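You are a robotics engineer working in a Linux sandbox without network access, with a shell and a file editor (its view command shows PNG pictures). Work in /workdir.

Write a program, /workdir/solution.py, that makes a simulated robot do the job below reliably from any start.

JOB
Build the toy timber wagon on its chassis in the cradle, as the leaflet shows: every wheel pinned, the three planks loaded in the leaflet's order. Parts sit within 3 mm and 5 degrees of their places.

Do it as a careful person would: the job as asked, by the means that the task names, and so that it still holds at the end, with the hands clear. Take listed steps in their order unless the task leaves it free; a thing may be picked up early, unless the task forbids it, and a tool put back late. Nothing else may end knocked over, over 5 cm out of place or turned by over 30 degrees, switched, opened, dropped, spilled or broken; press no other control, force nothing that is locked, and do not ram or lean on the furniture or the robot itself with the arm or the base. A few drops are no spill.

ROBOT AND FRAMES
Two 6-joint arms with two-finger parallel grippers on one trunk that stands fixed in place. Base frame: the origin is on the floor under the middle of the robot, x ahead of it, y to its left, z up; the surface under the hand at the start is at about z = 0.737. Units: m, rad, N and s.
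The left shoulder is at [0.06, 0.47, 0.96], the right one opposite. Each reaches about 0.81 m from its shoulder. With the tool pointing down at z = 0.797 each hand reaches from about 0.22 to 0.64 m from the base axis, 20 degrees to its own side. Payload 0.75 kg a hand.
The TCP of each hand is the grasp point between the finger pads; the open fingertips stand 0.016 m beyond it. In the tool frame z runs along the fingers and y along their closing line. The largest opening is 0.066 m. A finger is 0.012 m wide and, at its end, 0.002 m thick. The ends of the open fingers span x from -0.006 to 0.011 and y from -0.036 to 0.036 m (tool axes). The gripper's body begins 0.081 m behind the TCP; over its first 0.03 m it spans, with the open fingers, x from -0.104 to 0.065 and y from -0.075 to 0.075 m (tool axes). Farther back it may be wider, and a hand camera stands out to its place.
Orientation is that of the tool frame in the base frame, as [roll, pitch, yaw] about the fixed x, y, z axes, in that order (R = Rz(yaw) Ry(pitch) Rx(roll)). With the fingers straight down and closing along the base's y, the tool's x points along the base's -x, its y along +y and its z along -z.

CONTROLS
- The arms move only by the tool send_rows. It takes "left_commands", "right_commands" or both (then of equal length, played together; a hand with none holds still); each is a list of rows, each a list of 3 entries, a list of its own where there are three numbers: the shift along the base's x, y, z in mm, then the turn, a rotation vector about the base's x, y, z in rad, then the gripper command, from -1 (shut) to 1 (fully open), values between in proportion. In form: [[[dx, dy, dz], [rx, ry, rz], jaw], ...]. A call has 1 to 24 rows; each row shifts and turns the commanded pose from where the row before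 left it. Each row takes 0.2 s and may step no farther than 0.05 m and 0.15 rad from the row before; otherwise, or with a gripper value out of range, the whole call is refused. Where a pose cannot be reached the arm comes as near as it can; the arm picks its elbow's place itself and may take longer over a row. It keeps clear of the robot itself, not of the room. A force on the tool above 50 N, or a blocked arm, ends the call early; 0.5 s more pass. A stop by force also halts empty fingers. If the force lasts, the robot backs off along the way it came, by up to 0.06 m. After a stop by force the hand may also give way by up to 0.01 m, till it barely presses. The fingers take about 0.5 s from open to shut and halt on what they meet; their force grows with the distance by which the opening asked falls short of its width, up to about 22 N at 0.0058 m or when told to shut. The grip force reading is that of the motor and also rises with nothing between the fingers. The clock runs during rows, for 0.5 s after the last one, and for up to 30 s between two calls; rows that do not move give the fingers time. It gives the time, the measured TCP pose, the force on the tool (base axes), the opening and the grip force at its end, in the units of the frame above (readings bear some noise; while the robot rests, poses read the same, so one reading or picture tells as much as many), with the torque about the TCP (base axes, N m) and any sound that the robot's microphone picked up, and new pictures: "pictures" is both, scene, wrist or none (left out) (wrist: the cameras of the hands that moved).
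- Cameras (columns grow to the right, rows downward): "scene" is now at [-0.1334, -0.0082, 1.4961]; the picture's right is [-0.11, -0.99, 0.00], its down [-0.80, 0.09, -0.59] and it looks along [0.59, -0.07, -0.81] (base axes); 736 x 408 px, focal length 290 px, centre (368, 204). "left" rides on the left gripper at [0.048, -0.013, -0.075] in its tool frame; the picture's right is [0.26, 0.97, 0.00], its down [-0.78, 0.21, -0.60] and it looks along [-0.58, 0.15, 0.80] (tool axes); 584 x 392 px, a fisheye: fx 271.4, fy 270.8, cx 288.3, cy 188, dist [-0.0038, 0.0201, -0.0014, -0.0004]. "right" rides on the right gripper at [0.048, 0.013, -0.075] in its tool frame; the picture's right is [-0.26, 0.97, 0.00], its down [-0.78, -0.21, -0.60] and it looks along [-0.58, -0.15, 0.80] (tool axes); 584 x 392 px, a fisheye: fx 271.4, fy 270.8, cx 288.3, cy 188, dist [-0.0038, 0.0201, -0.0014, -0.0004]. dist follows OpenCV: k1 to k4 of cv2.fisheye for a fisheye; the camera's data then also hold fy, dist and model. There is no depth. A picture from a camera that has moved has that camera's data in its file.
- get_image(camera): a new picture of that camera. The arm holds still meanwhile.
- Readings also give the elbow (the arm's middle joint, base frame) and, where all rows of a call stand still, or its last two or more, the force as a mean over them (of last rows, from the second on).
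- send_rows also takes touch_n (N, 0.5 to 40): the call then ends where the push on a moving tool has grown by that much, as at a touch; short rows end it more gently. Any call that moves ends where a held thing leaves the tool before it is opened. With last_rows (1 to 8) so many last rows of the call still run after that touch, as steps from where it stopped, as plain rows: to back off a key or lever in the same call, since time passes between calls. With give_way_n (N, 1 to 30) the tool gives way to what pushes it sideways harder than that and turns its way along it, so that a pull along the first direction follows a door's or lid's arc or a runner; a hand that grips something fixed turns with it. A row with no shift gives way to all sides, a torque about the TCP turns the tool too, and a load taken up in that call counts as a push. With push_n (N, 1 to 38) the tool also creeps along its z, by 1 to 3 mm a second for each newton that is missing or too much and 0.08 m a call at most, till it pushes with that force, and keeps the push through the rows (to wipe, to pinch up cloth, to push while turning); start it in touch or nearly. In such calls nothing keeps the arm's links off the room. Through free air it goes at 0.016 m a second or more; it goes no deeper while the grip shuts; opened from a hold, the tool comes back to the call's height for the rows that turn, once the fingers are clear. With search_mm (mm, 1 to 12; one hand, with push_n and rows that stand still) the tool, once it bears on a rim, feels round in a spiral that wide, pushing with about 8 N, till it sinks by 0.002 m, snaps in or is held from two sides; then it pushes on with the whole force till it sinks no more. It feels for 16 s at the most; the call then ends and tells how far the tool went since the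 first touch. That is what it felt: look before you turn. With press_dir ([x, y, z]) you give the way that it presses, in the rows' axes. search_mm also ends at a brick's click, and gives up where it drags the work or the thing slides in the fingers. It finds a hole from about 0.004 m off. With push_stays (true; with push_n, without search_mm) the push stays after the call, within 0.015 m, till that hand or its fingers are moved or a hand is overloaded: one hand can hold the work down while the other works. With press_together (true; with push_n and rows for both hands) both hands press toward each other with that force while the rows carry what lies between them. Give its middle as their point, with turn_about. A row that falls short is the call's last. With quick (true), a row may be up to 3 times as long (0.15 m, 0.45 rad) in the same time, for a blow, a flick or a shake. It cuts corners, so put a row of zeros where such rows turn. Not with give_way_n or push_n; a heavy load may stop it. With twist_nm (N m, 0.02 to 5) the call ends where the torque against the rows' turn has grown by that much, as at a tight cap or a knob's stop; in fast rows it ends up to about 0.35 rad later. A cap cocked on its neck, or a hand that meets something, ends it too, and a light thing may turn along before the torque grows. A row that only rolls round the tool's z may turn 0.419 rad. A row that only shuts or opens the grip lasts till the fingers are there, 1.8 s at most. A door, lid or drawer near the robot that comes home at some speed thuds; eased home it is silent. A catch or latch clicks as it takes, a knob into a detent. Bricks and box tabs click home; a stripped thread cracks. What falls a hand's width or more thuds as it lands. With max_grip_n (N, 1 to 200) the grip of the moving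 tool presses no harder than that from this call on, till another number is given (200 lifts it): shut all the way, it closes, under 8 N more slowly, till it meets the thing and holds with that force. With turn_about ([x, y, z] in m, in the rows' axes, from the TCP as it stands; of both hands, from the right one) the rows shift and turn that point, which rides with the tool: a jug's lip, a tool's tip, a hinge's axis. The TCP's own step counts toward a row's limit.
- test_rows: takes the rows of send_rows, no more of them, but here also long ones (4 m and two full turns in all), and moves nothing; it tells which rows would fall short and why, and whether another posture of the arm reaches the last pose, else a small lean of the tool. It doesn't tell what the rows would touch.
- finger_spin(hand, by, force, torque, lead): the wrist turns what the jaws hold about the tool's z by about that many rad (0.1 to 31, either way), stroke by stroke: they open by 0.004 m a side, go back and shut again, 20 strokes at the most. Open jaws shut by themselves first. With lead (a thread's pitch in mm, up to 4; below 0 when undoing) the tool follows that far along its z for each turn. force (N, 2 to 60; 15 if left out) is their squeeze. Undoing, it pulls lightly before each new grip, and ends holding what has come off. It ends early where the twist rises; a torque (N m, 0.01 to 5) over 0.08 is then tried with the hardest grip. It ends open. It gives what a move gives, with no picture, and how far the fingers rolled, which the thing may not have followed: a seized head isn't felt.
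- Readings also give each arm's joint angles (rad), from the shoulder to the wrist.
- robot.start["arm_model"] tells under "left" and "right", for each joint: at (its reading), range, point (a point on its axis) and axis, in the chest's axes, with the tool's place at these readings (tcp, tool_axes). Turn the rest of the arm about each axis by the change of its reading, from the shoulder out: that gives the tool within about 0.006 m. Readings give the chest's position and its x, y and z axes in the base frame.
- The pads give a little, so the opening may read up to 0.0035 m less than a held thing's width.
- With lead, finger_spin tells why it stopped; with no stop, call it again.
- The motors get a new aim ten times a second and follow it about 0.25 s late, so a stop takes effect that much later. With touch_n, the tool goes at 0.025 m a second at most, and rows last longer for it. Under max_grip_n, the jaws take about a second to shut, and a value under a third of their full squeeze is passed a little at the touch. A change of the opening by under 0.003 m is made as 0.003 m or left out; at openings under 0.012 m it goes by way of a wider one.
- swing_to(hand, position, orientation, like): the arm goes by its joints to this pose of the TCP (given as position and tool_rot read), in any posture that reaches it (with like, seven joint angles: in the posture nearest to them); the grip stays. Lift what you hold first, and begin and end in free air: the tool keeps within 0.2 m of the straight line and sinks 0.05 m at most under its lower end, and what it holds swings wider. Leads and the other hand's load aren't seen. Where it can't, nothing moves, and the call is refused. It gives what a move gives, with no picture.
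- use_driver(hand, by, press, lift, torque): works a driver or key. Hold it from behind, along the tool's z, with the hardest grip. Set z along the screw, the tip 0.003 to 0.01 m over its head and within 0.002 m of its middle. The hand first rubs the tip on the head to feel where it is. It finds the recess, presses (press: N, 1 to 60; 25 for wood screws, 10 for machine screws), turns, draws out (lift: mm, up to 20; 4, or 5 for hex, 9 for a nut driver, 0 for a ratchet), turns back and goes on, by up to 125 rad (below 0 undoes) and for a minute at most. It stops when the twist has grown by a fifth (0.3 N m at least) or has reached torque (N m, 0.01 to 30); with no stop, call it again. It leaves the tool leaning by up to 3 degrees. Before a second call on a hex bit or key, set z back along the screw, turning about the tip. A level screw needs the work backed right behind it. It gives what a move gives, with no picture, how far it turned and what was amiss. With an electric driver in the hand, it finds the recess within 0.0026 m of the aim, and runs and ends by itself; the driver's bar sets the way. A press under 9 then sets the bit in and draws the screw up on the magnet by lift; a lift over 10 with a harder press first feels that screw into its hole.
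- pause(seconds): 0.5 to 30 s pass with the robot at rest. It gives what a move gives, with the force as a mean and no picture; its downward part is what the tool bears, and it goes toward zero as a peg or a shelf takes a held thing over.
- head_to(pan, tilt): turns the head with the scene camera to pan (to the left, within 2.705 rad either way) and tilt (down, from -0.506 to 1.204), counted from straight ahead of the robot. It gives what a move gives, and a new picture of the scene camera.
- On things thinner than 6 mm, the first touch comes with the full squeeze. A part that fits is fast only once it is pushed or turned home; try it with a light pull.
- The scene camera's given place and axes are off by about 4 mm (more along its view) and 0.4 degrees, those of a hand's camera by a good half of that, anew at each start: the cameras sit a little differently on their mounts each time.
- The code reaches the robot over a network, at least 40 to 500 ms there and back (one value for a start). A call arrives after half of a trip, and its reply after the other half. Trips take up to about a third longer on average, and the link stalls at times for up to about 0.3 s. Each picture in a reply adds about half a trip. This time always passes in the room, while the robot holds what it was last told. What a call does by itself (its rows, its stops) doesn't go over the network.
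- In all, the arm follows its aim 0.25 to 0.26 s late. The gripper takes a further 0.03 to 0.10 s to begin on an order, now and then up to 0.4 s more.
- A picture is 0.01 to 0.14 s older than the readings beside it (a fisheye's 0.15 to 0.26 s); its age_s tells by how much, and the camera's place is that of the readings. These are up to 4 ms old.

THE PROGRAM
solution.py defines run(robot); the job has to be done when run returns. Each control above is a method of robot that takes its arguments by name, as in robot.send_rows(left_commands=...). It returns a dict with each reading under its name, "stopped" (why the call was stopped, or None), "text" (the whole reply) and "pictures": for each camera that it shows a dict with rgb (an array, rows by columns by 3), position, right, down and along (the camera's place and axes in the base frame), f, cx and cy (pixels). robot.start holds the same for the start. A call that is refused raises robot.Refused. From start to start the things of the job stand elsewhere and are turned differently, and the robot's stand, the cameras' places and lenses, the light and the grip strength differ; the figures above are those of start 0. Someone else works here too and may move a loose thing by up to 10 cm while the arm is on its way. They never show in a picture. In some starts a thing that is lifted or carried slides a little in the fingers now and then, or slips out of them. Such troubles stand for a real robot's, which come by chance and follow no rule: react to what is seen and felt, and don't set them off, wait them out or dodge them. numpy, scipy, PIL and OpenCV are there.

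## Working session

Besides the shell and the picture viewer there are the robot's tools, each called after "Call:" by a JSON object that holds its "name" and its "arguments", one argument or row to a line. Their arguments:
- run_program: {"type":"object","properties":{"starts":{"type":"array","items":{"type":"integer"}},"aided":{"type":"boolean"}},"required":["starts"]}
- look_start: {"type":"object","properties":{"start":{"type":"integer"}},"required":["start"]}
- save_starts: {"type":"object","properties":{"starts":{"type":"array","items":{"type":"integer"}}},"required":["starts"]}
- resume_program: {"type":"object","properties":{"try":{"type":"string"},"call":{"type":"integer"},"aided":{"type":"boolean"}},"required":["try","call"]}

Start 0 reads:
clock: 0.0
left_position: [0.3417, 0.0886, 0.9956]
left_tool_rot: [3.123, -0.016, 3.138]
left_ft_force: [-0.2, 0.6, 0.4]
left_wrist_torque: [0.0, 0.01, -0.03]
left_finger_gap: 0.0661
left_gripper_force: 0.0
left_joint angles: [0.934, 0.431, 0.0, 1.18, 0.002, 1.557, 0.93]
left_elbow: [0.1668, 0.3259, 1.208]
right_position: [0.3678, -0.1978, 1.0172]
right_tool_rot: [-3.127, -0.017, -3.138]
right_ft_force: [-0.3, 0.0, -0.5]
right_wrist_torque: [-0.02, -0.02, -0.03]
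right_finger_gap: 0.0661
right_gripper_force: 0.1
right_joint angles: [0.724, 0.195, 0.0, 1.463, 0.002, 1.508, 0.719]
right_elbow: [0.1469, -0.3929, 1.2431]
chest position: [-0.0001, -0.0, 0.96]
chest axes: [[1.0, 0.0, 0.0], [0.0, 1.0, 0.0], [0.0, 0.0, 1.0]]
head pan, tilt: [-0.11, 0.939]
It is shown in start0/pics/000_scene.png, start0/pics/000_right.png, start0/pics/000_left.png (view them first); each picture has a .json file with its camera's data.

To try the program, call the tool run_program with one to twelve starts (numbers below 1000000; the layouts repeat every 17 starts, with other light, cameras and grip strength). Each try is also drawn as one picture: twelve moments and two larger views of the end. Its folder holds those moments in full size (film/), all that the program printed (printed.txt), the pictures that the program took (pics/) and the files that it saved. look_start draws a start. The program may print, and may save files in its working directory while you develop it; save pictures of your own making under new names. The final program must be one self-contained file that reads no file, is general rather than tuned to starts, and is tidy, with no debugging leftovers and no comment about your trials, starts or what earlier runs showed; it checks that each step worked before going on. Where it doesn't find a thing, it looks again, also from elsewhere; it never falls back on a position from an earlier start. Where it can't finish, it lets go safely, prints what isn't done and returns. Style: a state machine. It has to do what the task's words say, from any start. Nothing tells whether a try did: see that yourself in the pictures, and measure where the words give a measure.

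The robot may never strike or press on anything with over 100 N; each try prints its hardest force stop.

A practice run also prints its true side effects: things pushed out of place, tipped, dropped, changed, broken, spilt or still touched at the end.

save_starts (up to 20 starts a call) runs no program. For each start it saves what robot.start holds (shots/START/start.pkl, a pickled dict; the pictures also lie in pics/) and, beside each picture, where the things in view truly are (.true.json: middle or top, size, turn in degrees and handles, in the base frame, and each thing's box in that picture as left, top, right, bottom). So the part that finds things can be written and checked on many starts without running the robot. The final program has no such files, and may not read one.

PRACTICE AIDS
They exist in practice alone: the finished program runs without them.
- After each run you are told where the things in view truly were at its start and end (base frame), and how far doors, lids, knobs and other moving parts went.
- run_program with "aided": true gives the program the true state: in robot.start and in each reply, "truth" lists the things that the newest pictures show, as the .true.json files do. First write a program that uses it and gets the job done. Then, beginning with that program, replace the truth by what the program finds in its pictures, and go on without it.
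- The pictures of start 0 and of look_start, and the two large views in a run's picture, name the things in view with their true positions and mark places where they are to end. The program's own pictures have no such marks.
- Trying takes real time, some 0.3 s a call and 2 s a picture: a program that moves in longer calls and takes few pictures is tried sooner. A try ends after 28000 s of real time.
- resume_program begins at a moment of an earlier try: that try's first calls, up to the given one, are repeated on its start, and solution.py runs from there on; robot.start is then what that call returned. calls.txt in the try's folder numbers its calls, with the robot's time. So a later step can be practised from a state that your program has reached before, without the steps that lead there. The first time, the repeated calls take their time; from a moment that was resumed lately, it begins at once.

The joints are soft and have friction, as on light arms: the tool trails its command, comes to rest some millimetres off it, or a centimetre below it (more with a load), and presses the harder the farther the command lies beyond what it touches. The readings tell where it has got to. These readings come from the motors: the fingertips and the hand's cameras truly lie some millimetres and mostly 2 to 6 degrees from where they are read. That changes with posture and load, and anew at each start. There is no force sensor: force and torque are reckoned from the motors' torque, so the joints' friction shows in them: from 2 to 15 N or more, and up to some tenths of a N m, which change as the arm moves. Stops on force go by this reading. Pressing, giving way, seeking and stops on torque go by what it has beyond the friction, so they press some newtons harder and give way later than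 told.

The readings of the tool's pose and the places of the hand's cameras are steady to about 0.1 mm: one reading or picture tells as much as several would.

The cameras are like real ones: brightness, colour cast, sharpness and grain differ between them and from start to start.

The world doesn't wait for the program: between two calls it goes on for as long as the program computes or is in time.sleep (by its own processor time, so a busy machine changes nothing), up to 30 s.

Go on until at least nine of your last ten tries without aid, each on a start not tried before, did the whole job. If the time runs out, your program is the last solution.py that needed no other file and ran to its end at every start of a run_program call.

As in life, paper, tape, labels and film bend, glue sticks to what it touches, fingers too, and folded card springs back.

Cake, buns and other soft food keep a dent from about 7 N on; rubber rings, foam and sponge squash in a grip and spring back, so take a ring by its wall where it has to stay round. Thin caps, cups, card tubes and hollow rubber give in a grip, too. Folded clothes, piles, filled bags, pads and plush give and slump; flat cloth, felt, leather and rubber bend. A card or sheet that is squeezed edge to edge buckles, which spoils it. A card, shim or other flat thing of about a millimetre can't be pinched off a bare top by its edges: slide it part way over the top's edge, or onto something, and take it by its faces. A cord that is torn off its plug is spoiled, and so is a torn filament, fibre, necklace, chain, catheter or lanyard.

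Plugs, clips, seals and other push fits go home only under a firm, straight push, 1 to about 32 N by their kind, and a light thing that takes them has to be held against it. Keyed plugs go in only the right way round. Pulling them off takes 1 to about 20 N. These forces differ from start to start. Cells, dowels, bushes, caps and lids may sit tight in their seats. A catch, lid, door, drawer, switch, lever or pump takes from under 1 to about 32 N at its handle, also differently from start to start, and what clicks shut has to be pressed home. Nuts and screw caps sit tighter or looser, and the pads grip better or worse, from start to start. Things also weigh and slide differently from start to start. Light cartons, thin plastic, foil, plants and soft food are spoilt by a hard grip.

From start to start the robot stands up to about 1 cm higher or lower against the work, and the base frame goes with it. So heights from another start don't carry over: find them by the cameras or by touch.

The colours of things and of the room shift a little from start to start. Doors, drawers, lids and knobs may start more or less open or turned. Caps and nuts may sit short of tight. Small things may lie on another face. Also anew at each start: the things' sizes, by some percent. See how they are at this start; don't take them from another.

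```bash
cd /workdir; ls -laR . | head -60; cat start0/pics/*.json; nproc; free -g; python3 -V; pip list 2>/dev/null
```

```text
.:
total 16
drwxr-xr-x  4 agent agent 4096 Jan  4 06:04 .
drwxr-xr-x 22 root  root  4096 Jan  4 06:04 ..
drwxr-xr-x  2 agent agent 4096 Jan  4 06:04 pics
drwxr-xr-x  3 agent agent 4096 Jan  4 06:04 start0

./pics:
total 8
drwxr-xr-x 2 agent agent 4096 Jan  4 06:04 .
drwxr-xr-x 4 agent agent 4096 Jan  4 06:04 ..

./start0:
total 12
drwxr-xr-x 3 agent agent 4096 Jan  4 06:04 .
drwxr-xr-x 4 agent agent 4096 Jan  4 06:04 ..
drwxr-xr-x 2 agent agent 4096 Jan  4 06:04 pics

./start0/pics:
total 1124
drwxr-xr-x 2 agent agent   4096 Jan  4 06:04 .
drwxr-xr-x 3 agent agent   4096 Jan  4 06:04 ..
-rw-r--r-- 1 agent agent    274 Jan  1  1970 000_left.json
-rw-r--r-- 1 agent agent 347971 Jan  1  1970 000_left.png
-rw-r--r-- 1 agent agent    277 Jan  1  1970 000_right.json
-rw-r--r-- 1 agent agent 343642 Jan  1  1970 000_right.png
-rw-r--r-- 1 agent agent    201 Jan  1  1970 000_scene.json
-rw-r--r-- 1 agent agent 434679 Jan  1  1970 000_scene.png
{"position": [0.2959, 0.0751, 1.0723], "right": [-0.2529, 0.9672, 0.0236], "down": [0.786, 0.1911, 0.588], "along": [0.5642, 0.1672, -0.8085], "f": 271.4, "cx": 288.3, "cy": 188.0, "fy": 270.8, "dist": [-0.0038, 0.0201, -0.0014, -0.0004], "model": "fisheye", "age_s": 0.206}{"position": [0.3206, -0.1835, 1.092], "right": [0.2522, 0.9675, -0.0177], "down": [0.7868, -0.1944, 0.5857], "along": [0.5632, -0.1616, -0.8103], "f": 271.4, "cx": 288.3, "cy": 188.0, "fy": 270.8, "dist": [-0.0038, 0.0201, -0.0014, -0.0004], "model": "fisheye", "age_s": 0.19}{"position": [-0.1334, -0.0082, 1.4961], "right": [-0.1105, -0.9939, 0.0], "down": [-0.8016, 0.0891, -0.5912], "along": [0.5875, -0.0653, -0.8066], "f": 289.7, "cx": 368.0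, "cy": 204.0, "age_s": 0.023}2
               total        used        free      shared  buff/cache   available
Mem:               3           0           3           0           0           3
Swap:              0           0           0
Python 3.13.15
```

View /workdir/start0/pics/000_scene.png

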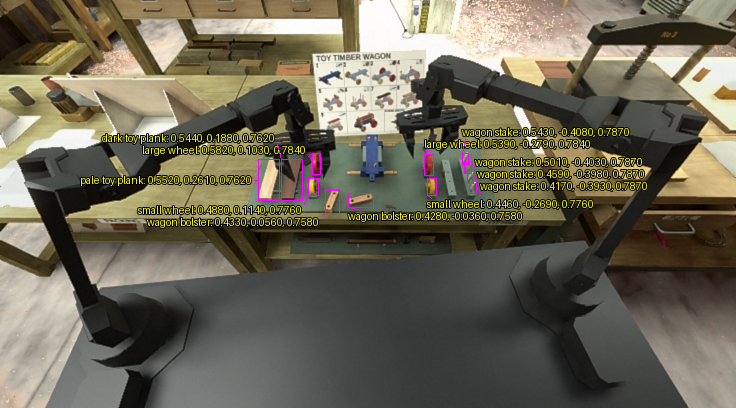

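View /workdir/start0/pics/000_right.png

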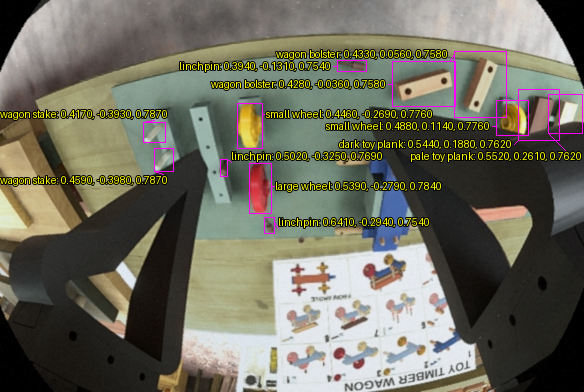

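View /workdir/start0/pics/000_left.png

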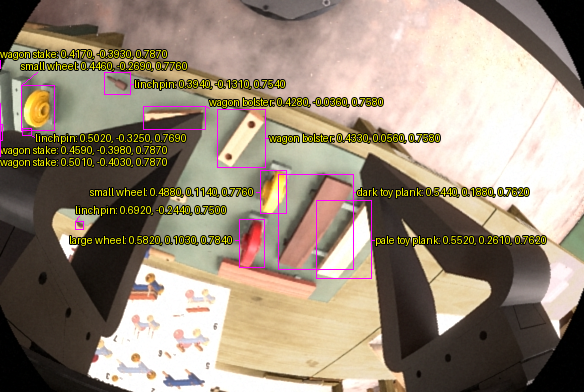

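Call:
{"name": "save_starts", "arguments": {
  "starts": [0,1,2,3,4,5,6,7,8,9,10,11,12,13,14,15,16]
}}

```text
shots/0: start.pkl, pics/000_scene.true.json, pics/000_right.true.json, pics/000_left.true.json
shots/1: start.pkl, pics/000_scene.true.json, pics/000_right.true.json, pics/000_left.true.json
shots/2: start.pkl, pics/000_scene.true.json, pics/000_right.true.json, pics/000_left.true.json
shots/3: start.pkl, pics/000_scene.true.json, pics/000_right.true.json, pics/000_left.true.json
shots/4: start.pkl, pics/000_scene.true.json, pics/000_right.true.json, pics/000_left.true.json
shots/5: start.pkl, pics/000_scene.true.json, pics/000_right.true.json, pics/000_left.true.json
shots/6: start.pkl, pics/000_scene.true.json, pics/000_right.true.json, pics/000_left.true.json
shots/7: start.pkl, pics/000_scene.true.json, pics/000_right.true.json, pics/000_left.true.json
shots/8: start.pkl, pics/000_scene.true.json, pics/000_right.true.json, pics/000_left.true.json
shots/9: start.pkl, pics/000_scene.true.json, pics/000_right.true.json, pics/000_left.true.json
shots/10: start.pkl, pics/000_scene.true.json, pics/000_right.true.json, pics/000_left.true.json
shots/11: start.pkl, pics/000_scene.true.json, pics/000_right.true.json, pics/000_left.true.json
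shots/12: start.pkl, pics/000_scene.true.json, pics/000_right.true.json, pics/000_left.true.json
shots/13: start.pkl, pics/000_scene.true.json, pics/000_right.true.json, pics/000_left.true.json
shots/14: start.pkl, pics/000_scene.true.json, pics/000_right.true.json, pics/000_left.true.json
shots/15: start.pkl, pics/000_scene.true.json, pics/000_right.true.json, pics/000_left.true.json
shots/16: start.pkl, pics/000_scene.true.json, pics/000_right.true.json, pics/000_left.true.json
```

Call:
{"name": "look_start", "arguments": {
  "start": 1
}}

```text
clock: 0.0
left_position: [0.2816, 0.0633, 1.0528]
left_tool_rot: [3.119, -0.012, 3.138]
left_ft_force: [-0.1, -0.9, 0.2]
left_wrist_torque: [0.03, 0.03, 0.02]
left_finger_gap: 0.066
left_gripper_force: 0.1
left_joint angles: [1.072, 0.396, 0.0, 1.044, 0.0, 1.726, 1.066]
left_elbow: [0.142, 0.32, 1.2141]
right_position: [0.2962, -0.1938, 1.1157]
right_tool_rot: [-3.124, -0.014, -3.14]
right_ft_force: [0.6, 0.0, -0.1]
right_wrist_torque: [0.01, -0.01, 0.03]
right_finger_gap: 0.066
right_gripper_force: 0.0
right_joint angles: [0.862, 0.047, 0.0, 1.328, 0.0, 1.789, 0.86]
right_elbow: [0.1081, -0.4138, 1.2569]
chest position: [0.0, 0.0, 0.96]
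chest axes: [[1.0, 0.0, 0.0], [0.0, 1.0, 0.0], [0.0, 0.0, 1.0]]
head pan, tilt: [-0.003, 0.974]
pictures: runs/002_start1/pics/000_scene.png, runs/002_start1/pics/000_right.png, runs/002_start1/pics/000_left.png
```

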